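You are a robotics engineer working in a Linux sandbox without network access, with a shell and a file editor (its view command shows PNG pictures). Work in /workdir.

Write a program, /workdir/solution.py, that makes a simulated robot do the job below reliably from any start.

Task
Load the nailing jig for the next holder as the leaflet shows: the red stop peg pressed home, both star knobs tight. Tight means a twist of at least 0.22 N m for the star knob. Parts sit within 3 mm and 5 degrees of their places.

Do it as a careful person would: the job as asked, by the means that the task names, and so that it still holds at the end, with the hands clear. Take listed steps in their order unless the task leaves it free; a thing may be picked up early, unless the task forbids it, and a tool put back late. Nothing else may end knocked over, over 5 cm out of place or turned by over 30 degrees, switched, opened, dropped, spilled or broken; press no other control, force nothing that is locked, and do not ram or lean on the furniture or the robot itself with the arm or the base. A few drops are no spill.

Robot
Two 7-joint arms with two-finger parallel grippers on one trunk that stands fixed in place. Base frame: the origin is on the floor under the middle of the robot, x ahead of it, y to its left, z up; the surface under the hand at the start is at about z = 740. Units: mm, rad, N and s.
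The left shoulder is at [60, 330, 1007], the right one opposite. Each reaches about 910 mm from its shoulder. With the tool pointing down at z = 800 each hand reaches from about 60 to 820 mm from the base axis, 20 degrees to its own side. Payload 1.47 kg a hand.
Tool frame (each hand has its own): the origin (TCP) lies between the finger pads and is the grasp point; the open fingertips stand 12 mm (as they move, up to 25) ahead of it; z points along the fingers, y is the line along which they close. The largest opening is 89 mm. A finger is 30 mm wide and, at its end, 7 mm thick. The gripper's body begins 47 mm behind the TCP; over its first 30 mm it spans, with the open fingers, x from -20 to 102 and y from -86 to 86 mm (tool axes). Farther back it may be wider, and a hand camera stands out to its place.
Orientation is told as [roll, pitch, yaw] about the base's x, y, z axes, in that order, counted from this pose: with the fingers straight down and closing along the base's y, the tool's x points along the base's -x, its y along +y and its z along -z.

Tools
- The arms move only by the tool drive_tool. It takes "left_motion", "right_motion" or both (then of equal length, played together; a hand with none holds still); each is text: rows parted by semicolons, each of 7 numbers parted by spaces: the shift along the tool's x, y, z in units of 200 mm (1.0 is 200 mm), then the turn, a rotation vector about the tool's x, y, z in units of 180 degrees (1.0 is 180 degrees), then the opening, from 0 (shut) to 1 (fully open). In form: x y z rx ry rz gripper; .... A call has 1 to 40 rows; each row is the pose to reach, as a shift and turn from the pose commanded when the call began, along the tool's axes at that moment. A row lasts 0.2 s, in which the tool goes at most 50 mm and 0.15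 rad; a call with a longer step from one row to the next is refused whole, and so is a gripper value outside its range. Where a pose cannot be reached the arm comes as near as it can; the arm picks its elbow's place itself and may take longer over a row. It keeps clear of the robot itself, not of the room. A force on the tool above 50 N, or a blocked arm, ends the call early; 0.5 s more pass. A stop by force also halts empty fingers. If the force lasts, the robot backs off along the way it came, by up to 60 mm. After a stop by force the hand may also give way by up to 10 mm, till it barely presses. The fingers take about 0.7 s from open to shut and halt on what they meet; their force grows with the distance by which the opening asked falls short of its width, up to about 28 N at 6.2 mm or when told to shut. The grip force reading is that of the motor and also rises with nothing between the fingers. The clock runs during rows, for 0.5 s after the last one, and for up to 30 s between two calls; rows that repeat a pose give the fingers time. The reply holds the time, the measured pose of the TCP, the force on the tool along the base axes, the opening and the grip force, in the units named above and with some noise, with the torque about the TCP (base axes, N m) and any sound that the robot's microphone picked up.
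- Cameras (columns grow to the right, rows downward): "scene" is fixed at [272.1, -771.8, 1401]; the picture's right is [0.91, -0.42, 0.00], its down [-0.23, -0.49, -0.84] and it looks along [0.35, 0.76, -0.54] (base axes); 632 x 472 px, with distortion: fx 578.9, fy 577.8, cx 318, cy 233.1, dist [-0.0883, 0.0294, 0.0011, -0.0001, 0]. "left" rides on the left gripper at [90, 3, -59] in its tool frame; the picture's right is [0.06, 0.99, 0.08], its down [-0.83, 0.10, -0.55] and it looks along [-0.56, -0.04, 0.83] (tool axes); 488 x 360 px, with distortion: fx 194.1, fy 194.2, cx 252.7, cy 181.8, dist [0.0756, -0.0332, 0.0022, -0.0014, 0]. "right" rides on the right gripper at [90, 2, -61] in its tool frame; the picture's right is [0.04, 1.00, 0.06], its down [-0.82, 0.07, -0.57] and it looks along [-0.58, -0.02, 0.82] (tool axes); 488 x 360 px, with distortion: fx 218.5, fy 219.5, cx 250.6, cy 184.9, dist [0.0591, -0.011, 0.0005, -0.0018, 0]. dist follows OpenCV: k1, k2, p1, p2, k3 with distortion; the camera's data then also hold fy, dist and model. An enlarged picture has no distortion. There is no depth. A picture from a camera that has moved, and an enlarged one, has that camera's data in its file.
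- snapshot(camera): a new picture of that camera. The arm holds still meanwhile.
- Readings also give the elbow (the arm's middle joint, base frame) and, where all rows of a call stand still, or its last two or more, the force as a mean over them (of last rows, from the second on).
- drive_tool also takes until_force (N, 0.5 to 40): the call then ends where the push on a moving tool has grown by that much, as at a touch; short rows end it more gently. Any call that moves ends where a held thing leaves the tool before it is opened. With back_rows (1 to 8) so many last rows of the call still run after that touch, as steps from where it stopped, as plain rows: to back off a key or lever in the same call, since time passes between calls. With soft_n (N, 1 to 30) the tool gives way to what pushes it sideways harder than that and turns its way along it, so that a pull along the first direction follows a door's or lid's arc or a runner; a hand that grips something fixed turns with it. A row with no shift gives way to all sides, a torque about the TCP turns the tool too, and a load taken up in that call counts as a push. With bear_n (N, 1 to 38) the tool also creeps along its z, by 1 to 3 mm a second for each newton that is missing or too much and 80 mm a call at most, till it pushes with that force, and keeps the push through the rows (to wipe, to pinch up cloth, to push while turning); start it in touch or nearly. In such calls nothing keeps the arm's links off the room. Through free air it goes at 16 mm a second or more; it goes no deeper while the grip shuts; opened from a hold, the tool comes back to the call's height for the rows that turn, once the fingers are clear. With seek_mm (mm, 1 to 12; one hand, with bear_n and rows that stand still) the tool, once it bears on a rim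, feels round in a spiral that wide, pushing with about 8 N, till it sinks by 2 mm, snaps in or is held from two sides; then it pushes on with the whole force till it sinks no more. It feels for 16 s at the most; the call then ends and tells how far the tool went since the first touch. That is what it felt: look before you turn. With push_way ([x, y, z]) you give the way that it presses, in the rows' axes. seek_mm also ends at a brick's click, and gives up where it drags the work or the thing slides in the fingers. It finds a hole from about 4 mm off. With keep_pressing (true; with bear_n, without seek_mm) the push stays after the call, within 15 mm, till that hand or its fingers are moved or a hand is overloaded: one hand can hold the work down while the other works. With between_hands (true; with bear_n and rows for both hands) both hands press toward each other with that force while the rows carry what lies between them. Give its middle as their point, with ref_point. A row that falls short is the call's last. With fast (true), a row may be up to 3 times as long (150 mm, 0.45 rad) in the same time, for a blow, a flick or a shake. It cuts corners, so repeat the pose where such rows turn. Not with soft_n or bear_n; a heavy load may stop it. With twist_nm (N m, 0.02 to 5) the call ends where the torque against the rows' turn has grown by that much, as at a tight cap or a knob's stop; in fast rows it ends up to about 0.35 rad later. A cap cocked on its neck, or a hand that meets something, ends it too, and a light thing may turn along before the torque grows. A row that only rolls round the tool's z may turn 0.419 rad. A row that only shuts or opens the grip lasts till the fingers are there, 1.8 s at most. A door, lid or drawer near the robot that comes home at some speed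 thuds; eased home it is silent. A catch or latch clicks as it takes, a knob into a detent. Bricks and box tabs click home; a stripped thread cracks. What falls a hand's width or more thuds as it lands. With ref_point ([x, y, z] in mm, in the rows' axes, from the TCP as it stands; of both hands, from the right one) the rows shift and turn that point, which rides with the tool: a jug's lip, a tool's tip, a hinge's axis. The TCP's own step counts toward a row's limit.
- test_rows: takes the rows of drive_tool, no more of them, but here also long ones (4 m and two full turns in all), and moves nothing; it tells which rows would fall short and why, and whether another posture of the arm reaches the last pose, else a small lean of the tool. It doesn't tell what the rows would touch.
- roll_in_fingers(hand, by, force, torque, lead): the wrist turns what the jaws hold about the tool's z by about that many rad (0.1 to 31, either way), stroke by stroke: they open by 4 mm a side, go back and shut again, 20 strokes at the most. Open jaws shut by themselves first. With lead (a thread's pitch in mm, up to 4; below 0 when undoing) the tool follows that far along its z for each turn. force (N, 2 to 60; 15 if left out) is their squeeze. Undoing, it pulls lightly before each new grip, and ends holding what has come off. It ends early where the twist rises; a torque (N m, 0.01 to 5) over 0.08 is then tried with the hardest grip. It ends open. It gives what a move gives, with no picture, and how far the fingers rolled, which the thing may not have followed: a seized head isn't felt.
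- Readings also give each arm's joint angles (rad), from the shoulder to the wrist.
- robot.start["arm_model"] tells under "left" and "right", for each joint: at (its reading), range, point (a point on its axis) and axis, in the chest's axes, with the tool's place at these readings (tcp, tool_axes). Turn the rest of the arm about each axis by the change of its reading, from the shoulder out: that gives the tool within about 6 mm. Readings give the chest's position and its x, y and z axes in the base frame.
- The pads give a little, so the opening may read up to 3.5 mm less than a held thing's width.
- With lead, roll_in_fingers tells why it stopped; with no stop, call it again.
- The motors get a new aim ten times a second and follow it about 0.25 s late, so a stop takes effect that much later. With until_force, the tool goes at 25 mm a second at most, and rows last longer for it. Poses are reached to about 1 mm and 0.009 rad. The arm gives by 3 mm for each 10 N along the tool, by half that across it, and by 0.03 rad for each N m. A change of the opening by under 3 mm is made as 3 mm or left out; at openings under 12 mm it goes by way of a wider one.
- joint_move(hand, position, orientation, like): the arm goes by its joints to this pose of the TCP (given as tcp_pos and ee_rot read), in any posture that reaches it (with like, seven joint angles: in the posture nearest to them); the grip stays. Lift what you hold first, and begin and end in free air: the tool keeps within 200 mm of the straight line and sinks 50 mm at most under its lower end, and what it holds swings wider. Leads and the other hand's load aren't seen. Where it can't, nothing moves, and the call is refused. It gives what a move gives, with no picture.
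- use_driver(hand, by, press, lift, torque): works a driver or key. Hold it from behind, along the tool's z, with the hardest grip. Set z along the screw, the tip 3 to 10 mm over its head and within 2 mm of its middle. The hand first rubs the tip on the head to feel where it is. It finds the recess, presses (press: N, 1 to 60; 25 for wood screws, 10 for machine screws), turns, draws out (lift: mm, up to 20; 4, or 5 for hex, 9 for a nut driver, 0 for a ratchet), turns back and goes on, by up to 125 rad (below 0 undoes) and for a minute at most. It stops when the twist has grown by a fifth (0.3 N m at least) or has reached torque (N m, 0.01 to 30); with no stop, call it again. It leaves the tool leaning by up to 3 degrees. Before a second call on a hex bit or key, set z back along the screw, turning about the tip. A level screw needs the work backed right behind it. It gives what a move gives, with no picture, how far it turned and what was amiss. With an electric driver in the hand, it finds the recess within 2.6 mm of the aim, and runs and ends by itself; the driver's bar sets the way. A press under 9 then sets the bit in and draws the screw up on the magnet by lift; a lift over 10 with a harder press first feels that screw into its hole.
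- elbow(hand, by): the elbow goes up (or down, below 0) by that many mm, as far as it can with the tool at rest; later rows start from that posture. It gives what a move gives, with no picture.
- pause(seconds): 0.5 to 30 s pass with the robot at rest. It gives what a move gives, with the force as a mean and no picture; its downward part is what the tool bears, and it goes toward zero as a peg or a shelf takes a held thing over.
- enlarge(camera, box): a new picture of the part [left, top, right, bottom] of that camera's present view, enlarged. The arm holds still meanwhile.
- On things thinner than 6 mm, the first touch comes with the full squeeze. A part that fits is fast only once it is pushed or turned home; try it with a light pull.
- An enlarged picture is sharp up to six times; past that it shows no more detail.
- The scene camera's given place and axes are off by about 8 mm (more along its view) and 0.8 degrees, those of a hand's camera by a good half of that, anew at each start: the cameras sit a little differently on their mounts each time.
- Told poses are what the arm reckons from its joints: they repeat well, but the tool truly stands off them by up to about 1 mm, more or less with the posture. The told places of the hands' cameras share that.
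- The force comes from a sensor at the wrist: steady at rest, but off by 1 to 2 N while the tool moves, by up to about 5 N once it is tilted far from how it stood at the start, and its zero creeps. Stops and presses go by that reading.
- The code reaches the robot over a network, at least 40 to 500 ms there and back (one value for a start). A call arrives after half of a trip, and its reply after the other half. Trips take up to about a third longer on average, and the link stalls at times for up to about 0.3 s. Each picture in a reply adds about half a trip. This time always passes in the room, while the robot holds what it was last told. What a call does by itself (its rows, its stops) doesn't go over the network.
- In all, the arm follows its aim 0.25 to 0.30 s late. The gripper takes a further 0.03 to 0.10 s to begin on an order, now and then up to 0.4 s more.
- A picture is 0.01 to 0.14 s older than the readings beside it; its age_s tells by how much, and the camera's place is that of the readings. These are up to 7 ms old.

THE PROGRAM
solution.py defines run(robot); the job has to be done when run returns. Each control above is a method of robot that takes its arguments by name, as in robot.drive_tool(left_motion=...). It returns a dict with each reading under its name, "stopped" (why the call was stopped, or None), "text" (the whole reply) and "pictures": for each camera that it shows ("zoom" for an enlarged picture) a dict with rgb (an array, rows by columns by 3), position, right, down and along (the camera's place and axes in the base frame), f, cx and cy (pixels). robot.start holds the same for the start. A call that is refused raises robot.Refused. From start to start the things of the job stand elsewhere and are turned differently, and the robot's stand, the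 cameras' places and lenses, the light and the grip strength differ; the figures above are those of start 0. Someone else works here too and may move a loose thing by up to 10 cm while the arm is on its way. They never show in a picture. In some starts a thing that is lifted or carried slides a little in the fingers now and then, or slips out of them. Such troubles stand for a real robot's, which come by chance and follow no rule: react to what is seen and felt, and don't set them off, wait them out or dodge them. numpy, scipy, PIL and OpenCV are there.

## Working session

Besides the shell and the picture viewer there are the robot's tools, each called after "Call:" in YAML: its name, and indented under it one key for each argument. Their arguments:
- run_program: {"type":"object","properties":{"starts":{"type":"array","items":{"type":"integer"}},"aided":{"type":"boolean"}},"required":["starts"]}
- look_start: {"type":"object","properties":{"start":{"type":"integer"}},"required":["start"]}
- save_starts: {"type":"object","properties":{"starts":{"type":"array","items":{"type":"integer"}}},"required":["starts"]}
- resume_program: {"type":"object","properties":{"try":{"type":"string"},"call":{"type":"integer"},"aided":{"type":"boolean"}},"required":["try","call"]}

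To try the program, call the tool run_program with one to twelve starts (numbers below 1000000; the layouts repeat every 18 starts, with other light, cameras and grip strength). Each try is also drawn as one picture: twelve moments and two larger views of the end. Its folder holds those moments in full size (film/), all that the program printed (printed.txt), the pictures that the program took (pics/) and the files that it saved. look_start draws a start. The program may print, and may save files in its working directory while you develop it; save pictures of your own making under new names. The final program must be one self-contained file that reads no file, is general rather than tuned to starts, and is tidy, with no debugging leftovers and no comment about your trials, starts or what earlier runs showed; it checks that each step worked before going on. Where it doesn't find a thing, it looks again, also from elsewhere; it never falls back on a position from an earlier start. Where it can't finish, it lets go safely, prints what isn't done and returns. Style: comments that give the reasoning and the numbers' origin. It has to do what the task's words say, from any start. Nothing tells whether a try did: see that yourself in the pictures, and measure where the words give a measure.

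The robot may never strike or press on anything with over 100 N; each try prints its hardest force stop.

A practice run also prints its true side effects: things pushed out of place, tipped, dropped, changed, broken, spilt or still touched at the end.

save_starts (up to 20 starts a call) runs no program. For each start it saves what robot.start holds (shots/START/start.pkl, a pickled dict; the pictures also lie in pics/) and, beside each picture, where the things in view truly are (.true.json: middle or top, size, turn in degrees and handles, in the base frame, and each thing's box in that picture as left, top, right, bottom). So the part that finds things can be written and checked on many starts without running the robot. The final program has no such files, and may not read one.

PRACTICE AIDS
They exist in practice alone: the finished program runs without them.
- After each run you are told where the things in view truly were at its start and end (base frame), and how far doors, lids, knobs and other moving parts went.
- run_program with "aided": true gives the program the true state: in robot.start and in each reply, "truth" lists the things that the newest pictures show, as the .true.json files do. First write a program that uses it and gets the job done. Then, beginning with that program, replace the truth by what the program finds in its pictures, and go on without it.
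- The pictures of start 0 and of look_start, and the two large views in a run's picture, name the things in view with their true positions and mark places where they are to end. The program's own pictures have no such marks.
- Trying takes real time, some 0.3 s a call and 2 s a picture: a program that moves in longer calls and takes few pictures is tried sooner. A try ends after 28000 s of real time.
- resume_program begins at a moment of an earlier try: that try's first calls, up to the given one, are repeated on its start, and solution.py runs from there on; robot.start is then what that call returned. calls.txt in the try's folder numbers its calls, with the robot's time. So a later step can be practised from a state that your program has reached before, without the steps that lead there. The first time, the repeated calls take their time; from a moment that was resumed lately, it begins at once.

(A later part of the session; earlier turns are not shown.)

```bash
cd /workdir/dev; cat src/p4_arm.py src/p5_plan.py
```

```text
# --------------------------------------------------------------------------
# The arms
# --------------------------------------------------------------------------
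DOWN = np.diag([-1.0, 1.0, -1.0, 1.0])     # the tool at roll = pitch = yaw = 0
WIDEST = 88.8                              # what the opening reads when fully open
WRIST = 88.0                               # how far the forearm bulges beside the wrist's joints
OVER_ALL = 135.0                           # the studs, the tallest things, end 115 mm over the table


class Trouble(Exception):
    """A step did not work out; the job then looks at how things are and tries again."""


def pointing_down(x, y, z, yaw):
    return shift(x, y, z) @ turn(EZ, yaw) @ DOWN


def camera_pose(picture):
    axes = Rotation.from_matrix(np.c_[picture["right"], picture["down"], picture["along"]])
    return frame(*axes.as_matrix().T, picture["position"])


class Arm:
    """One arm, its gripper and its camera; readings is shared and always the newest."""

    def __init__(self, robot, readings, side):
        self.robot, self.readings, self.side = robot, readings, side
        self.sign = 1 if side == "left" else -1
        self.model = readings["arm_model"][side]
        self.chest = frame(*np.array(readings["chest axes"]), readings["chest position"])
        self.shoulder = apply(self.chest, self.model["point"][0])
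        self.asked = WIDEST
        self.load = self.grip = None       # the body in the fingers, and how it was taken
        self.fix = np.eye(4)               # the true camera in the frame of the told one
        self.wall = shift(0, 450) @ turn(EX, 90)       # z points into the room; measured with the jig
        self.lens = self.call("snapshot", camera=side)["pictures"][side]
        self.mount = inv(self.tool) @ camera_pose(self.lens)
        self.camera = camera_shape(*self.mount[:3, 3])
        self.aim = self.tool               # the pose last commanded, as far as it is known

    def call(self, name, **arguments):
        reply = getattr(self.robot, name)(**arguments)
        self.readings.update(reply)
        if self.load and name != "pause" and (self.opening < 3 or "left the tool" in reply["text"]):
            raise Trouble("it has slipped out of the fingers")
        return reply

    def read(self, name):
        return np.array(self.readings[self.side + "_" + name], float)

    @property
    def tool(self):
        rotation = Rotation.from_euler("xyz", self.read("ee_rot")).as_matrix()
        return frame(*rotation.T, self.read("tcp_pos")) @ DOWN

    @property
    def opening(self):
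        return float(self.read("opening"))

    def true_grip(self):
        """The grip as the load now sits in it, rather than as it was meant."""
        return self.grip._replace(tool=inv(self.load.pose))

    def outline(self, opening):
        """Points on the fingers, and on the rest of the hand, in the tool frame."""
        opening = round(2 * opening) / 2
        return (finger_shape(opening).surface(2.5),
                np.r_[hand_shape(opening).surface(6.0), self.camera.surface(6.0)])

    def bulk(self):
        """Points on the hand as it is now, and on its load."""
        return np.concatenate(self.outline(self.opening) + ((self.load.surface(4.0),) if self.load else ()))

    def chain(self, joints):
        """The tool's pose and a point and the direction of each joint's axis."""
        T, points, axes = self.chest, [], []
        for q, at, point, axis in zip(joints, *(self.model[k] for k in ("at", "point", "axis"))):
            point, axis = np.array(point), unit(np.array(axis))
            points.append(apply(T, point))
            axes.append(T[:3, :3] @ axis)
            T = T @ shift(*point) @ turn(axis, np.degrees(q - at)) @ shift(*-point)
        return T @ frame(*self.model["tool_axes"], self.model["tcp"]), np.array(points), np.array(axes)

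    def posture(self, goal):
        """The plain posture at this pose, or None: joint 3 at zero, so that the elbow stays over
        the line from shoulder to wrist. Left to itself the elbow drifts out toward the wall."""
        hub = apply(goal, [0.0, 0.0, -250.0]) - self.shoulder
        if np.linalg.norm(hub) > 800:
            return None
        bearing = np.arctan2(hub[1], hub[0])
        # Start from the tool pointing down, and lean it over to the goal in a few steps.
        lean = np.cross(-EZ, goal[:3, 2])
        lean = unit(lean) * np.radians(angle(-EZ, goal[:3, 2]))
        upright = step_of(np.r_[0, 0, 0, -lean]) @ goal
        roll = wrap(self.sign * (yaw_of(upright @ DOWN) - np.degrees(bearing)) - 180.0)
        joints = np.array([-self.sign * bearing, 0.3, 0.0, 1.5, 0.0, 1.3, np.radians(roll)])
        for share in np.minimum(np.arange(40) / 12.0, 1.0):
            aim = step_of(np.r_[0, 0, 0, lean * share]) @ upright
            aim[:3, 3] = self.shoulder + hub + 250.0 * aim[:3, 2]
            tool, points, axes = self.chain(joints)
            error = np.r_[(aim - tool)[:3, 3] / 300.0, six_of(aim @ inv(tool))[3:]]
            if share == 1.0 and np.linalg.norm(error) < 1e-3:
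                joints[6] = np.radians(wrap(np.degrees(joints[6])))
                low, high = np.array(self.model["range"]).T
                clear = apply(inv(self.wall), points[4:])[:, 2].min() > WRIST
                return joints if clear and np.all((joints > low + 0.1) & (joints < high - 0.1)) else None
            J = np.r_[np.cross(axes, tool[:3, 3] - points).T / 300.0, axes.T]
            J[:, 2] = 0.0
            step = J.T @ np.linalg.solve(J @ J.T + 1e-4 * np.eye(6), error)
            joints += step * min(1.0, 0.3 / np.abs(step).max())
        return None

    def drawn_in(self, tool, most):
        """The pose, drawn toward the shoulder by up to most mm if it is out of reach; or None."""
        inward = unit((self.shoulder - tool[:3, 3]) * (1, 1, 0))
        poses = (shift(*inward * distance) @ tool for distance in range(0, most + 1, 4))
        return next((pose for pose in poses if self.posture(pose) is not None), None)

    def drive(self, poses, **stops):
        """Rows count from the commanded pose, which is not told. It is reckoned along, and drawn
        a little toward the measured pose, which strays from it by some 0.5 mm at each move."""
        back, grip = inv(self.aim), np.clip(self.asked / WIDEST, 0.0, 1.0)
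        steps = [six_of(back @ pose) / np.repeat([200.0, np.pi], 3) for pose in poses]
        rows = ";".join(" ".join("%.5f" % v for v in (*step, grip)) for step in steps)
        reply = self.call("drive_tool", **{self.side + "_motion": rows}, **stops)
        lost = reply["stopped"] or differ(poses[-1], self.tool, 2.5, 1.5)
        self.aim = self.tool if lost else poses[-1] @ step_of(0.25 * six_of(inv(poses[-1]) @ self.tool))
        return reply

    def go(self, goal, speed=30.0, **stops):
        """Go straight, at most speed mm a row, gently at both ends; False if the arm was stopped."""
        six = six_of(inv(self.aim) @ goal)
        # The sine profile's longest step is pi / 2 of the mean; a row may turn by 0.15 rad.
        count = np.pi / 2 * max(np.linalg.norm(six[:3]) / speed, np.linalg.norm(six[3:]) / 0.12)
        count = int(np.clip(np.ceil(count), 1, 40))
        shares = 0.5 - 0.5 * np.cos(np.arange(1, count + 1) * np.pi / count)
        return not self.drive([self.aim @ step_of(six * share) for share in shares], **stops)["stopped"]

    def feel(self, goal, force, speed=1.5):
        """Creep straight on; True at a touch. The arm stops 0.25 s late, which at 1.5 mm a row
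        is 2 mm or 6 N more."""
        six = six_of(inv(self.aim) @ goal)
        count = int(np.clip(np.ceil(np.linalg.norm(six[:3]) / speed), 1, 40))
        path = [self.aim @ step_of(six * k / count) for k in range(1, count + 1)]
        return bool(self.drive(path, until_force=force)["stopped"])

    def swing(self, goal, splits=3):
        """Go by the joints, through free air, into the plain posture at the goal."""
        joints = self.posture(goal)
        if joints is None:
            raise Trouble("a pose is out of the %s arm's reach" % self.side)
        angles = Rotation.from_matrix((goal @ DOWN)[:3, :3]).as_euler("xyz")
        try:
            reply = self.call("joint_move", hand=self.side, position=goal[:3, 3].tolist(),
                              orientation=angles.tolist(), like=joints.tolist())
        except self.robot.Refused as refusal:
            if not splits:
                raise Trouble("the %s arm was refused: %s" % (self.side, refusal))
            # A long way may be refused where its halves are not.
            self.swing(self.chain((self.read("joint angles") + joints) / 2)[0], splits - 1)
            return self.swing(goal, splits - 1)
        self.aim = self.tool if reply["stopped"] else goal
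        if reply["stopped"]:
            raise Trouble("the %s arm was stopped: %s" % (self.side, reply["stopped"]))

    def rest_force(self):
        """The force as a mean over rows that stand still."""
        self.drive([self.aim] * 3)
        return self.read("ft_force")

    def open_to(self, opening):
        self.asked = min(opening, WIDEST)
        self.drive([self.aim] * 2)

    def boxes(self, points, margin, count):
        """Up to count boxes of the picture that show these points and margin mm around them."""
        lens, size = self.lens, np.array(self.lens["rgb"].shape[1::-1])
        q = apply(inv(self.tool @ self.mount @ self.fix), points).reshape(-1, 3)
        depth = np.maximum(q[:, 2:], 20.0)
        at, rim = np.array([lens["cx"], lens["cy"]]) + lens["f"] * q[:, :2] / depth, lens["f"] * margin / depth
        low, high = np.clip(at - rim, 0, size), np.clip(at + rim, 0, size)

        def share(group):
            return (high[group].max(0) - low[group].min(0)) / size
        groups = [np.arange(len(at))]
        # Halve the largest box again and again; a picture is sharp up to six times.
        while len(groups) < count and share(groups[-1]).max() > 0.2:
            group = groups.pop()
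            along = at[group, share(group).argmax()]
            first = along <= (along.min() + along.max()) / 2
            groups = sorted(groups + [g for g in (group[first], group[~first]) if len(g)],
                            key=lambda g: share(g).max())
            if first.all():
                break
        for group in groups:
            half = size / 2 * np.clip(share(group).max(), 1 / 6, 1.0)
            middle = np.clip((low[group].min(0) + high[group].max(0)) / 2, half, size - half)
            yield [int(round(v)) for v in (*(middle - half), *(middle + half))]


# --------------------------------------------------------------------------
# The leaflet, and ways to bring a part to its seat
# --------------------------------------------------------------------------
def side_seat(side):
    return side_frame(side) @ shift(-0.4, side * 4.2, 45.42) @ turn(EY, -SIDE_TAPER) @ UPRIGHT


# Seats are in the jig's frame. From hover mm above its seat, clear of what guides it, a part goes
# down by touch, until the force; it is in if it stops at most short mm above the seat.
Part = namedtuple("Part", "name kind seat hover force short")
GUIDE_LEVEL = SIDE_TOP + SLAT_THICK + 1.2  # the slats' edges are not quite level
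PARTS = [
    Part("core", "core", np.eye(4), 42, 10, 2.5),
    Part("far side slat", "side", side_seat(1), 38, 5, 2.5),
    Part("near side slat", "side", side_seat(-1), 38, 5, 2.5),
    Part("face slat", "face", shift(0, 0, SIDE_TOP + SLAT_THICK / 2 + 0.4), 20, 5, 2.5),
    Part("stop peg", "peg", shift(*PEG_HOLE, 0), 17, 8, 9.0),
    Part("nail guide", "guide", shift(0, 0, GUIDE_LEVEL), 18, 6, 2.5),
    Part("left knob", "knob", shift(-STUD_X, 0, GUIDE_LEVEL + GUIDE_THICK), 13, 4, 9.5),
    Part("right knob", "knob", shift(STUD_X, 0, GUIDE_LEVEL + GUIDE_THICK), 13, 4, 9.5),
]

# The turns that leave a part looking the same.
TURNS = {
    "core": [np.eye(4)], "guide": [np.eye(4)],
    "side": [np.eye(4), turn(EX, 180)], "face": [np.eye(4), turn(EX, 180)],
    "knob": [turn(EZ, yaw) for yaw in range(0, 360, 60)],
    "peg": [turn(EZ, yaw) for yaw in range(0, 360, 30)],
}

STEEPEST = 62.0                            # a hand tilted further would lie on the table
UPRIGHT_REACH = 690.0                      # from the shoulder, for a hand that points down, with some to spare
Grip = namedtuple("Grip", "cost tool width")       # the tool's pose in the part's frame
Way = namedtuple("Way", "arm grip pose opening")   # the part's pose, and the opening to come and go
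Stroke = namedtuple("Stroke", "arm start move dragging")       # of shut fingers that shift a part


def back(tool, distance):
    return tool @ shift(0, 0, -distance)


def pinches(kind, s):
    """Where the fingertips may stand on a part of scale s: (cost, place, width).

    The place's z points to the hand, and the fingers close along its y. Deep pinches near the
    middle cost least; the dear ones serve a part that has fallen over.
    """
    below, flank = turn(EX, 180), turn(EX, -90)

    def across(half, taper, x):
        """A tapered part meets the pads at their edge, 14.6 mm from their middle."""
        return 2 * (half * s - np.tan(np.radians(taper)) * (x - 14.6))

    if kind in ("core", "guide"):
        base, length, width = (CORE_BODY, 80.8, CORE_HANDLE) if kind == "core" else (GUIDE_THICK, 48, GUIDE_HANDLE)
        for up in (3.5, 6, 8.5, 11):
            yield 3 + up / 5, shift(0, 0, base * s + up) @ turn(EZ, 90), length * s
            for x in (0, -18, 18) if kind == "core" else (0,):
                yield up / 5 + abs(x) / 12, shift(x, 0, base * s + up), width * s
    if kind == "core":
        for x in (-42, 0, 42):
            yield 4, below @ shift(x, 0, -20), across(33.43, TAPER, x)
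            for side in (-1, 1):
                ledge = shift(x, side * (33.43 * s - 13), CORE_BODY * s / 2) @ turn(EX, -side * 90)
                yield 4, turn(EZ, -side * TAPER) @ ledge, CORE_BODY * s
    if kind == "guide":
        for x in (25, 45):
            yield 4 + x / 25, below @ shift(x, 0, -9), across(41.5, TAPER, x)
    if kind in ("side", "face"):
        half, taper = (SIDE_HALF, SIDE_TAPER) if kind == "side" else (FACE_HALF, TAPER)
        for x in (0, -22, 22, -48, 48):
            for depth in (22, 17, 12):
                place = turn(EZ, -taper) @ shift(x, half * s - depth, 0) @ flank
                yield abs(x) / 25 + (22 - depth) / 8, place, SLAT_THICK * s
        for x in (0, 10, 14, 18, 22, -45, 45, 64):
            width = across(half, taper, x)
            for cost, beyond in ((0, 2), (1, -1.5), (3, -3)):
                place = shift(x, 0, -SLAT_THICK * s / 2 - beyond)
                yield cost + (x / 28) ** 2 + max(0, width - 81) / 1.5, place, width
    if kind == "peg":
        yield 0, shift(0, 0, (PEG_TOP - 24) * s), PEG_HEAD * s
        yield 4, shift(0, 0, 22 * s) @ turn(EY, 90) @ shift(0, 0, -8), 18.1 * s
    if kind == "knob":
        for yaw, width in ((0, 35.5), (-10, 37), (10, 37), (-20, 37.8), (20, 37.8), (30, 38)):
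            for x, up in ((0, 4), (-5, 4), (5, 4), (0, 9.5)):
                yield abs(yaw) / 6 + abs(x) / 4 + (up - 4) / 4, turn(EZ, yaw) @ shift(x, 0, up), width * s
        yield 4, below @ shift(0, 0, 1.7 - HUB_HIGH * s), HUB_WIDE * s


@lru_cache(maxsize=None)
def grips_on(kind, scale):
    """Each pinch with the camera to either side and the wrist leaning in the pads' plane: that
    gains reach, and lets two hands hold one part. A knob is to be turned, so it is held straight."""
    leans = (0,) if kind == "knob" else (0, -10, 10, -20, 20, -30, 30, 45, 60)
    return [Grip(cost, back(alike @ place @ turn(EZ, side) @ DOWN @ turn(EY, lean), tip_ahead(width)), width)
            for cost, place, width in pinches(kind, scale) if width < WIDEST - 4
            for alike in TURNS[kind] for side in (0, 180) for lean in leans]


def tilt_of(tool):
    return angle(tool[:3, 2], -EZ)


def strain(arm, tool):
    """What speaks against a pose: a tilted tool, a stretched arm, and a wrist far from the roll
    that has the camera on the robot's side and most of a turn to the right left."""
    x, y, _ = back(tool, 250)[:3, 3] - arm.shoulder
    roll = wrap(yaw_of(tool @ DOWN) - np.degrees(np.arctan2(y, x)) + 45)
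    tilt = tilt_of(tool) / 22
    return tilt + tilt ** 2 + max(0.0, np.hypot(x, y) - 600) / 70 + abs(roll) / 180


def on_table(jig, points):
    """The table's front edge runs 245 mm before the jig's middle."""
    return apply(inv(jig.pose), points)[..., 1].min() > -220


def lane(body, ahead):
    """The points of the body's surface in a strip through its middle."""
    points = body.surface(1.5)
    return points[np.abs(np.cross(points - points.mean(0), ahead)[:, 2]) < 3]


class Obstacles:
    """Points, and planes as poses whose z points into the free side."""

    def __init__(self, points, planes=()):
        self.tree, self.planes = cKDTree(points, balanced_tree=False), planes

    def miss(self, points, gap):
        if any(((points - plane[:3, 3]) @ plane[:3, 2]).min() < gap - 0.5 for plane in self.planes):
            return False
        near = points[np.all((points > self.tree.mins - gap) & (points < self.tree.maxes + gap), axis=1)]
        return not len(near) or self.tree.query(near, distance_upper_bound=gap)[0].min() >= gap

    def let_by(self, arm, tool, opening, gaps=(1.5, 5.0)):
        """The fingers' shape is known well, that of the rest of the hand only roughly."""
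        return all(self.miss(apply(tool, points), gap) for points, gap in zip(arm.outline(opening), gaps))


class Ways:
    """How the hands can take a part and bring it to its seat, among the things that stand about."""

    def __init__(self, arms, part, jig, room, table, whim):
        self.arms, self.jig, self.room, self.table = arms, jig, room, table
        self.own = Obstacles(SHAPES[part.kind].surface(1.0) * jig.scale)
        turns = TURNS[part.kind][:1 if part.kind == "side" else None]       # those keep their top edge up
        self.seats = [jig.pose @ scaled(part.seat, jig.scale) @ alike for alike in turns]
        lowest = apply(part.seat, SHAPES[part.kind].corners())[:, 2].min()
        self.rise = max(part.hover, (STUD_TOP - lowest) * jig.scale + 6)     # clear of the studs
        # Whim shuffles grips of about equal cost, so that a new try may go another way.
        self.grips = [grip._replace(cost=grip.cost + whim()) for grip in grips_on(part.kind, jig.scale)]
        self.best_grips = {}

    def access(self, arm, grip, pose):
        """The way to hold the part at this pose, if the open hand can get there along its fingers
        and the shut one can go straight up."""
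        tool = pose @ grip.tool
        if (tilt_of(tool) > STEEPEST
                or not all(self.room.let_by(arm, raised(tool, h), grip.width) for h in (0, 15, 30, 50, 80))
                or arm.posture(raised(tool, 42)) is None):
            return None
        opening = self.opening(arm, grip, lambda tool, opening: self.room.let_by(arm, pose @ tool, opening))
        if opening and all(arm.posture(p) is not None for p in (back(tool, 40), tool)):
            return Way(arm, grip, pose, opening)
        return None

    def opening(self, arm, grip, lets_by):
        """The widest opening that passes. Shutting fingers also move ahead, into the part."""
        def passes(tool, opening):
            return lets_by(tool, opening) and (holds_it or self.own.let_by(arm, tool, opening))
        holds_it = arm.load and grip is arm.grip
        if passes(grip.tool, min(grip.width + 6, WIDEST)):
            for opening in np.minimum(grip.width + np.array([24, 16, 10]), WIDEST):
                if all(passes(back(grip.tool, distance), opening) for distance in (0, 12, 25, 45)):
                    return opening
        return None

    def seat_cost(self, arm, grip):
        return min((strain(arm, seat @ grip.tool) for seat in self.seats
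                    if tilt_of(seat @ grip.tool) < STEEPEST), default=np.inf)

    def placing(self, arm, grip):
        seats = sorted(self.seats, key=lambda seat: strain(arm, seat @ grip.tool))
        for way in filter(None, (self.access(arm, grip, seat) for seat in seats)):
            if arm.drawn_in(raised(way.pose @ grip.tool, self.rise), 12) is not None:
                return way
        return None

    def last_grips(self, arm):
        """The best few grips with which this arm can seat the part, and what they cost."""
        if arm not in self.best_grips:
            costs = [(grip.cost + self.seat_cost(arm, grip), grip) for grip in self.grips]
            costs = sorted((option for option in costs if option[0] < np.inf), key=FIRST)
            self.best_grips[arm] = list(islice((option for option in costs if self.placing(arm, option[1])), 60))
        return self.best_grips[arm]

    def passing(self, giver, held, limit=np.inf):
        """The cheapest way, below the limit, in which the other hand can take the part over in
        the air and then seat it: (cost, way)."""
        taker = self.arms[giver is self.arms[0]]
        hand = Obstacles(apply(held.tool, np.concatenate(giver.outline(held.width))))
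        # Two arms disagree by up to 3 mm, and the part may slide: a narrow gap costs extra.
        options = [(cost + extra + (angle(held.tool[:3, 2], grip.tool[:3, 2]) / 70) ** 2, gap, grip)
                   for cost, grip in self.last_grips(taker) for extra, gap in ((0, 16.0), (5, 4.0))]
        for cost, gap, grip in sorted(options, key=FIRST):
            opening = cost < limit and self.opening(
                taker, grip, lambda tool, opening: hand.let_by(taker, tool, opening, (gap, gap + 6)))
            pose = self.meeting(giver, held, taker, grip) if opening else None
            if pose is not None:
                return cost, Way(taker, grip, pose, opening)
        return np.inf, None

    def meeting(self, giver, held, taker, grip):
        """A pose of the part between the arms at which each hand comes from its own side."""
        options = []
        for tilt, bearing, roll in product(range(0, 90, 11), (0, -30, 30), range(0, 360, 15)):
            giving = turn(EZ, bearing) @ turn(EX, -giver.sign * tilt) @ pointing_down(0, 0, 0, roll)
            taking = giving @ inv(held.tool) @ grip.tool
            if taking[2, 2] < 0.05 and taking[1, 2] * taker.sign < 0.05:
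                cost = tilt ** 2 + tilt_of(taking) ** 2 + (40 * taking[0, 2]) ** 2 + bearing ** 2
                options.append((cost, giving @ inv(held.tool)))
        points = np.r_[self.own.tree.data, apply(held.tool, np.concatenate(giver.outline(held.width))),
                       apply(grip.tool, np.concatenate(taker.outline(WIDEST)))]
        for _, pose in sorted(options, key=FIRST)[:25]:
            pose[:3, 3] = 540.0, 0.0, 0.0
            pose = raised(pose, self.table + OVER_ALL - apply(pose, points)[:, 2].min())
            if all(arm.posture(back(pose @ tool, d)) is not None
                   for arm, tool in ((giver, held.tool), (taker, grip.tool)) for d in (0, 110)):
                return pose
        return None

    def first_grips(self, pose):
        return sorted(((grip.cost + strain(arm, pose @ grip.tool), arm, grip) for arm in self.arms
                       for grip in self.grips if tilt_of(pose @ grip.tool) < STEEPEST), key=FIRST)

    def straight(self, pose):
        """The cheapest way to take the part with a grip that can also seat it: (cost, way)."""
        options = [(cost + self.seat_cost(arm, grip), arm, grip) for cost, arm, grip in self.first_grips(pose)]
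        for cost, arm, grip in sorted(options, key=FIRST):
            way = cost < np.inf and self.access(arm, grip, pose)
            if way and self.placing(arm, grip):
                return cost, way
        return np.inf, None

    def roundabout(self, pose):
        """The same by way of the other hand. Failing that, any way to take the part, so that it
        can be put down where it is easier to get at."""
        least, best = np.inf, None
        ways = ((cost, self.access(arm, grip, pose)) for cost, arm, grip in self.first_grips(pose))
        for cost, way in islice((option for option in ways if option[1]), 60):
            total = cost + self.passing(way.arm, way.grip, least - cost)[0]
            if best is None or total < least:
                least, best = total, way
        return least, best

    def freed(self, body, move):
        """Whether a hand could take the part after this move: as it stands now, or toppled flat
        on what is then under its middle. A peg that lies stays so."""
        things, pose = self.room.tree.data, shift(*move) @ body.pose
        flat = pose if body.kind == "peg" else levelled(pose, EZ - unit(move) / 2)
        points = apply(flat @ inv(body.pose), body.surface(3.0))
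        under = things[np.linalg.norm((things - points.mean(0) - 8 * unit(move))[:, :2], axis=1) < 2, 2]
        sink = points[:, 2].min() - under.max(initial=self.table)
        poses = [pose, raised(flat, -sink)][:1 + self.room.miss(points + (3 - sink) * EZ, 2)]
        return any(self.access(arm, grip, pose) for pose in poses for _, arm, grip in self.first_grips(pose)[:80])

    def stroke(self, hands, move, dragging):
        """The easiest of these hands (arm, pose) that can make the move with shut fingers."""
        for arm, start in sorted(hands, key=lambda hand: strain(*hand) + hand[1][2, 3] * (not dragging)):
            path = [shift(*move * share + height * EZ) @ start
                    for height in (60, 30, 0) for share in np.linspace(0, 1, 5)]
            if (all(self.room.let_by(arm, pose, 0) for pose in path)
                    and all(arm.posture(pose) is not None for pose in path)):
                return Stroke(arm, start, move, dragging)
        return None

    def push(self, body, ahead, move):
        """With the fingertips behind the part, and 8 mm to spare."""
        points, hands = lane(body, ahead), []
        rear = points[points @ ahead < (points @ ahead).min() + 7]
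        for arm, depth, yaw in product(self.arms, (5.5, 3), yaw_of(body.pose) + np.arange(0, 360, 30)):
            tool = back(pointing_down(*rear.mean(0)[:2], rear[:, 2].max() - depth, yaw), tip_ahead(0))
            starts = (shift(*-ahead * distance) @ tool for distance in range(12, 40, 2))
            hands += islice(((arm, start) for start in starts
                             if self.own.let_by(arm, inv(body.pose) @ start, 0, (2.5, 5))), 1)
        return self.stroke(hands, move + 8 * unit(move) + 4 * ahead, False)

    def drag(self, body, ahead, move):
        """With the fingertips on the part's leading end; a hand that leans reaches further."""
        points = lane(body, ahead)
        front = points[np.abs(points @ ahead - np.percentile(points @ ahead, 80)) < 4]
        spot = np.r_[front.mean(0)[:2], front[:, 2].max()]
        hands = [(arm, back(shift(*spot) @ turn(unit(np.cross(spot - arm.shoulder, EZ)), lean)
                            @ pointing_down(0, 0, 0, yaw), tip_ahead(0)))
                 for arm, lean, yaw in product(self.arms, (0, 12, 24, 36), range(0, 360, 15))]
        return self.stroke(hands, move, True)

    def shoving(self, body):
        """The shortest push that frees a hemmed-in part. One that is out of reach is dragged as near
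        to a shoulder as there is room."""
        def far(move):
            return min(np.linalg.norm((body.pose[:3, 3] + move - arm.shoulder)[:2]) for arm in self.arms)
        points, moves = body.surface(3.0), []
        points = 0.85 * points + 0.15 * points.mean(0) + 3 * EZ      # it may brush along things
        # In the notch at a slat's end the fingers can also push at a slant.
        for distance, (bearing, slant) in product((15, 30, 45, 62, 120, 180),
                                                  [(90, 0), (270, 0), *product((0, 180), (0, -35, 35))]):
            ahead, way = (turn(EZ, yaw_of(body.pose) + bearing + more)[:3, 0] for more in (0, slant))
            if ((way[0] > 0.5 or on_table(self.jig, body.pose[:3, 3] + distance * way))
                    and all(self.room.miss(points + step * way, 0.7) for step in np.linspace(distance, 5, 5))):
                moves.append((ahead, distance * way))
        pushes = (self.push(body, ahead, move) for ahead, move in moves
                  if np.linalg.norm(move) < 100 and self.freed(body, move))
        drags = (self.drag(body, ahead, move) for ahead, move in sorted(moves, key=lambda m: far(m[1]))
                 if far(0) > max(far(move) + 5, UPRIGHT_REACH))
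        return next(filter(None, chain(pushes, drags)), None)
```

```bash
cd /workdir/dev; cat src/p6_bench.py
```

```text
# --------------------------------------------------------------------------
# Moving about the table, and finding what is on it
# --------------------------------------------------------------------------
SEEN = 0.35     # support for a thing that is there is 0.5 to 0.9, for chance edges up to 0.3


class Bench:
    """The two arms and what they know of the things on the table."""

    def __init__(self, robot):
        readings = dict(robot.start)
        self.arms = self.left, self.right = [Arm(robot, readings, side) for side in ("left", "right")]
        self.jig = self.leaflet = None
        self.seated = {}                   # name: the body in that seat
        self.loose = []                    # parts that lie about, and the rack and the peg's block
        self.missed = {}                   # kind: the body as it was last known
        self.failures = 0                  # in the step at hand

    @property
    def scale(self):
        return self.jig.scale

    @property
    def table(self):
        return self.jig.pose[2, 3] - PLATE_THICK * self.scale

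    def body(self, kind, pose):
        return Body(SHAPES[kind], pose, self.scale)

    def lying(self, kind):
        return [body for body in self.loose if body.kind == kind]

    def things(self, but=None):
        """All that is known to stand on the table."""
        return [body for body in (self.jig, *self.seated.values(), *self.loose) if body not in (None, but)]

    def room(self, but=None):
        """What the hands must keep off."""
        points = [self.leaflet.surface(2.5)] + [thing.surface(1.5) for thing in self.things(but)]
        return Obstacles(np.concatenate(points), [shift(0, 0, self.table), self.left.wall])

    def on_jig(self, body):
        return np.all(np.abs(apply(inv(self.jig.pose), body.surface(4.0))[:, :2]) < (100, 70), axis=1).any()

    # ---- moving ----
    def other(self, arm):
        return self.arms[arm is self.left]

    def headroom(self, arm, tool):
        """By how much the hand and its load pass over all things at this pose. Until the table is
        measured it is taken 20 mm higher than the task tells."""
        return apply(tool, arm.bulk())[:, 2].min() - (self.table if self.jig else 760.0) - OVER_ALL

    def aloft(self, arm, tool, extra=0.0):
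        """The pose raised over all things, and drawn in to the shoulder if it is out of reach there."""
        tool = raised(tool, max(0.0, extra - self.headroom(arm, tool)))
        # Near the ends of the wrist's turn there is no plain posture, yet the arm may stand there.
        for roll in (0, 40):
            pose = arm.drawn_in(tool @ turn(EZ, roll), 120)
            if pose is not None:
                return pose @ turn(EZ, -roll)
        raise Trouble("a pose is out of the %s arm's reach" % arm.side)

    def travel(self, arm, goal):
        """Up, and over to above the goal; higher if the hand would dip as its joints swing, and
        further from the wall if it would come within 25 mm of it."""
        start, extra, aside = arm.aim, 0.0, 0.0
        for _ in range(4):
            up, over = (self.aloft(arm, shift(*aside * arm.wall[:3, 2]) @ pose, extra) for pose in (start, goal))
            if aside or up[2, 3] > arm.aim[2, 3] + 2:
                arm.go(up)
            joints = arm.posture(over)
            if joints is None:
                break
            path = [arm.chain(q)[0] for q in np.linspace(arm.read("joint angles"), joints, 12)]
            dip = -min(self.headroom(arm, tool) for tool in path)
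            near = 25 - min(apply(inv(arm.wall) @ tool, arm.bulk())[:, 2].min() for tool in path)
            if dip < 10 and near < 0:
                break
            extra, aside = extra + max(dip, 0), aside + (near > 0) * (near + 10)
        if differ(arm.tool, over, 2, 1):
            arm.swing(over)
        if aside:
            arm.go(self.aloft(arm, goal), until_force=8)

    def park(self, arm):
        """Out of the other arm's way, with the camera turned to the jig."""
        goal = pointing_down(450, 250 * arm.sign, 1070, -45 * arm.sign) @ turn(EY, -28)
        if differ(arm.tool, goal, 10, 5):
            self.travel(arm, goal)

    def visit(self, arm, goal):
        self.park(self.other(arm))
        self.travel(arm, goal)

    # ---- looking ----
    def pictures(self, arm, points=None, margin=5.0, count=1):
        boxes = [[0, 0, *arm.lens["rgb"].shape[1::-1]]] if points is None else arm.boxes(points, margin, count)
        return [View(arm, self.arms, arm.call("enlarge", camera=arm.side, box=box)["pictures"]["zoom"])
                for box in boxes]

    def look(self, arm, bodies, margin, count):
        """Enlarged pictures of all that shows of these bodies."""
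        outlook = Outlook(arm, self.arms)
        points = np.concatenate([outlook.visible(body, self.things(), 3.0)[1] for body in bodies])
        return self.pictures(arm, apply(outlook.camera, points) if len(points) else None, margin, count)

    def survey(self, arm):
        """From here the camera sees the arm's half of the table and the jig; after a failure, from
        another side."""
        x, y, yaw = [(500, 200, 0), (540, 120, 20), (480, 270, -25)][self.failures % 3]
        self.visit(arm, pointing_down(x, y * arm.sign, 1060, yaw * arm.sign))

    def calibrate(self, arm):
        """Find the jig, and with it and the fingers the camera's true place on the hand."""
        self.jig, arm.fix = None, np.eye(4)
        self.survey(arm)
        own = [self.pictures(arm, apply(arm.tool, [0, s * 47, 5]), 22)[0] for s in (-1, 1)]
        fingers = own[1].fingers = own[0].fingers
        moves = arm.mount @ grid((15, 15, 24), (1, 1, 3)) @ inv(arm.mount)
        choose(own, fingers, scan(own, fingers, moves, cell=1.2), spread(3, 0.5), (), (2.5, 1.5, 1.0, 0.7))
        arm.fix = inv(arm.mount) @ inv(fingers.pose) @ arm.mount
        fingers.pose = np.eye(4)
        views = self.pictures(arm) + own
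        # Its plate lies on the table, at about z = 740, and its pins are on the side away from the robot.
        found = [(score, Body(SHAPES["jig"], pose, scale)) for scale in (0.93, 0.97, 1.01)
                 for score, pose in search(views[0], Body(SHAPES["jig"], shift(0, 0, 740 + PLATE_THICK), scale),
                                           np.arange(-120, -59, 2.0), (540, -180), (780, 180), 1)]
        jig = max(found, key=FIRST)[1]
        free = {jig: spread(10, [0.2, 0.2, 2])}
        fit(views, free, reaches=(6, 4, 3, 2), calibrate=True, spacing=2.5)
        # Seen from three sides, the mount's errors differ from those of the jig's place. One view
        # left its height and scale open by some 15 mm.
        for yaw in (0, 135, 270):
            arm.swing(pointing_down(590, 10 * arm.sign, 970, yaw * arm.sign))
            views = self.look(arm, [jig], 10, 1) + views
            fit(views, free, reaches=(16, 12, 9, 6, 4, 2.5, 1.5, 0.8), calibrate=True, spacing=2.5)
        if support(views[:3], jig) < 0.5:
            raise Trouble("the jig is not to be seen")
        self.jig = jig
        # It is screwed to the table, whose left end, 480 mm from it, stands at the wall.
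        self.left.wall = self.right.wall = jig.pose @ shift(-490) @ turn(EY, 90)
        return views

    def sight(self, arm, body, count=2, moves=None, aside=()):
        """Look closely at a body and put its pose right; gives how well it is borne out."""
        views, others = [*self.look(arm, [body], 9 if moves is None else 20, count), *aside], self.things(body)
        moves = grid(2.4 * body.play[:3], 1.2) if moves is None else moves
        return choose(views, body, [body.pose] + scan(views, body, moves, others), body.play, others)

    def size_up(self, way, body, free_side, moves=None):
        """The same for a part that the hand is about to take. A slat that is to go between the fingers
        shows edge on, which hides how far off it is; so the hand first looks from a step aside."""
        arm, here = way.arm, way.arm.aim
        if way.grip.width > 2 * SLAT_THICK:
            return self.sight(arm, body, 2, moves)
        arm.go(self.aloft(arm, here @ shift(0, np.copysign(80, here[:3, 1] @ free_side))), until_force=8)
        aside = self.look(arm, [body], 20, 1)
        arm.go(here)
        score = self.sight(arm, body, 2, moves, aside)
        body.play = spread([2, 0.5, 2], [2, 1, 0.3])
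        return score

    def gauge(self, arm, body, moves, uncertain, also=()):
        """The same for a part in or over the jig, and for the jig as this arm reckons it from here.

        The parked hand looks on from the side; the jig in its picture tells how far the two arms
        disagree.
        """
        views = self.look(arm, [body], 10, 2) + self.look(arm, [self.jig], 6, 1)
        aside = self.look(self.other(arm), [body, self.jig], 8, 1)
        before, seen, hiding = self.jig.pose, self.body("jig", self.jig.pose), [body, *self.things(self.jig)]
        fit(views, {self.jig: spread(1.5, [0.2, 0.2, 0.4])}, hiding)
        for part in self.seated.values():
            part.pose = self.jig.pose @ inv(before) @ part.pose
        fit(aside, {seen: spread(3, 0.3)}, hiding, (6, 4, 2.5, 1.5, 1.0))
        if support(aside, seen, hiding) > SEEN:
            aside[0].told, aside[0].stand = self.jig.pose @ inv(seen.pose) @ aside[0].told, views[0].stand
            views += aside
        others = self.things(body)
        return choose(views, body, [body.pose, *also, *scan(views, body, moves, others)], uncertain, others)

    # ---- finding ----
    def find_leaflet(self, views):
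        """Its lower edge, 4 mm over the table behind the jig, is the line of some 440 mm along which
        the pictures turn bright. It leans back by 30 degrees; to be safe it is taken steeper."""
        images, found = [view.without([self.jig]).mean(2) for view in views], []
        for yaw in np.arange(-20, 20, 0.5):
            corner = self.jig.pose @ shift(0, 115, 4 - PLATE_THICK * self.scale) @ turn(EZ, yaw) @ shift(-360)
            tops = np.array([view.top_view(image, corner, (10, 1), (72, 120)) for view, image in zip(views, images)])
            steps = np.nansum(np.clip(tops[:, 4:] - tops[:, :-4], -30, 30), 0)
            sums = cv2.blur(steps, (44, 1), borderType=cv2.BORDER_CONSTANT)
            y, x = np.unravel_index(sums.argmax(), sums.shape)
            found.append((sums[y, x], corner @ shift(10 * x, y) @ turn(EX, -25)))
        self.leaflet = Body(SHAPES["leaflet"], max(found, key=FIRST)[1])

    def find_resting(self, arm, kind, count):
        """Find things of a kind that stand as they should on this arm's side, until count are known."""
        self.survey(arm)
        wide, known, found = self.pictures(arm), self.things(), []
        yaws = {"peg": [0.0], "knob": range(0, 60, 6), "rack": range(-180, 0, 4)}
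        rest = self.body(kind, shift(0, 0, self.table + BLOCK_TOP * self.scale * (kind == "peg")))
        low, high = sorted([-120 * arm.sign, 460 * arm.sign])
        for score, pose in search(wide[0], rest, yaws.get(kind, range(-180, 180, 4)),
                                  (370, low), (830, high), 12, known):
            body = self.body(kind, pose)
            body.play = gliding(body, EZ, 2.5, 3)
            found.append((score + choose(wide, body, [pose], body.play, known, (4, 2.5, 1.5)), body))
        found = [(self.sight(arm, body, 1), body) for _, body in sorted(found, key=FIRST)[-count - 2:]]
        least = SEEN - 0.05 if kind == "rack" else SEEN + 0.08       # slats hide a third of the rack
        for score, body in sorted(found, key=FIRST, reverse=True):
            alike = self.lying(kind)
            if score > least and len(alike) < count and all(differ(body.pose, b.pose, 20, 360) for b in alike):
                self.loose.append(body)
                if kind == "peg":
                    self.find_block(arm, body)

    def find_block(self, arm, peg):
        """The peg stands in the middle of a block; find how that is turned."""
        self.loose = [body for body in self.loose if body.kind != "block"]
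        block = self.body("block", shift(*peg.pose[:2, 3], self.table))
        block.play = gliding(block, EZ, 2, 4)
        choose(self.look(arm, [block], 15, 1), block, [block.pose @ turn(EZ, yaw) for yaw in range(0, 90, 8)],
               block.play, self.things())
        self.loose.append(block)

    def find_racked(self, arm):
        """Find the rack, and which slat stands in which slot, and which way round."""
        before, self.loose = self.loose, [body for body in self.loose if not body.racked]
        self.find_resting(arm, "rack", 1)
        if not self.lying("rack"):
            self.loose = before
            return
        rack, = self.lying("rack")
        rack.racked = True
        views = self.pictures(arm, apply(rack.pose, [(x, y, z) for x, y in oblong(90, 60) for z in (0, 90)]), 5, 2)
        for slot in (-1, 0, 1):
            results = []
            for (kind, half, taper), flip in product([("side", SIDE_HALF, SIDE_TAPER), ("face", FACE_HALF, TAPER)],
                                                     (0, 180)):
                pose = shift(0, slot * SLOT_PITCH, SLOT_FLOOR + half) @ turn(EZ, flip) @ turn(EY, taper)
                slat = self.body(kind, rack.pose @ scaled(pose @ UPRIGHT, self.scale))
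                # In its slot a slat can slide lengthwise and lean a little.
                poses = [slat.pose @ shift(x) for x in (0, -3, 3)]
                results.append((choose(views, slat, poses, spread([2, 0.7, 0.7], [2, 0.5, 0.3]),
                                       self.things(), (2, 1.2, 0.8)), slat))
            score, slat = max(results, key=FIRST)
            if score > SEEN and all(differ(slat.pose, other.pose, 15, 360) for other in self.lying(slat.kind)):
                slat.racked = True
                self.loose.append(slat)

    def is_there(self, arm, body):
        """Look closely at a body that may lie anyhow. Its long edges fit about as well further along,
        end for end, or on those of another thing; so its ends have to show too."""
        leeway = np.ptp(body.shape.corners()[:, 0]) / 5
        views, others, poses = self.look(arm, [body], leeway, 2), self.things(), []
        for pose, yaw in product((body.pose, levelled(body.pose)), (0, 180)):
            body.pose = pose @ turn(EZ, yaw)
            poses += [body.pose, *scan(views, body, grid((leeway, 6, 6), 1.2), others, count=2)]
        return (choose(views, body, poses, body.play, others) > SEEN + 0.1
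                and support(views, body, others, crosswise=True) > SEEN - 0.07
                and body.surface(3.0)[:, 2].min() > self.table - 4)

    def scour(self, kind, spot):
        """Find a part that lies anyhow, on anything, within some 120 mm of a spot: it is where the
        pictures show depth that neither the table nor a known thing explains."""
        arm = self.left if spot[1] > 0 else self.right
        stand = np.clip(spot, (400, -430), (760, arm.wall[1, 3] - 220))      # within reach
        x, y = stand - arm.shoulder[:2]
        tool = pointing_down(*stand, self.table + 210, np.degrees(np.arctan2(y, x)) + 30 * arm.sign)
        tool = self.aloft(arm, tool @ shift(-20)) @ shift(35)
        self.visit(arm, tool)
        views = []
        for x, y in ((0, 0), (-30, 0), (0, 30), (30, 0), (0, -30)):
            arm.go(tool @ shift(x, y))
            views += self.pictures(arm, [*spot, self.table + 30], 125)
        points = relief(views, self.table + np.arange(-12.0, 150.0))
        x, y, _ = apply(inv(self.leaflet.pose), points).T
        leaflet = (np.abs(x) < 280) & (y > -3)
        points = points[(points[:, 2] > self.table + 3.5) & (self.room().tree.query(points)[0] > 4) & ~leaflet]
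        body, others = self.body(kind, np.eye(4)), self.things()
        body.stray = True
        for clump in clumps(points, np.ptp(body.shape.corners(), axis=0).max() / 2, 3):
            poses = matches(clump, body, self.table, 8)
            if (poses and choose(views[:3], body, poses, spread(3, 3), others, (4, 3, 2, 1.2)) > SEEN - 0.1
                    and self.is_there(arm, body)):
                # As a slat topples, its top edge goes farthest.
                top = body.pose[:3, 3] - apply(self.missed.get(kind, body).pose, -80 * EY)
                body.pose = max(body.pose @ TURNS[kind], key=lambda pose: pose[:3, 1] @ top)
                self.loose.append(body)
                return

    def stock(self, kind, count, thorough=True):
        """Look, from one place after another, until so many loose parts of this kind are known."""
        last = self.missed.get(kind, self.jig)
        arms = self.arms if kind in ("side", "face", "peg") else self.arms[::-1]
        usual = [partial(self.find_racked, arm) if kind in ("side", "face")
                 else partial(self.find_resting, arm, kind, count) for arm in arms]
        spots = sorted([last.pose[:2, 3], *product((470, 600, 730), range(-375, 376, 150))],
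                       key=lambda spot: np.linalg.norm(spot - last.pose[:2, 3]))
        anyhow = [partial(self.scour, kind, spot) for spot in spots if thorough]
        for look in anyhow[:3] + usual + anyhow[3:] if last.stray else usual + anyhow:
            if len(self.lying(kind)) < count:
                look()
        return len(self.lying(kind)) >= count
```

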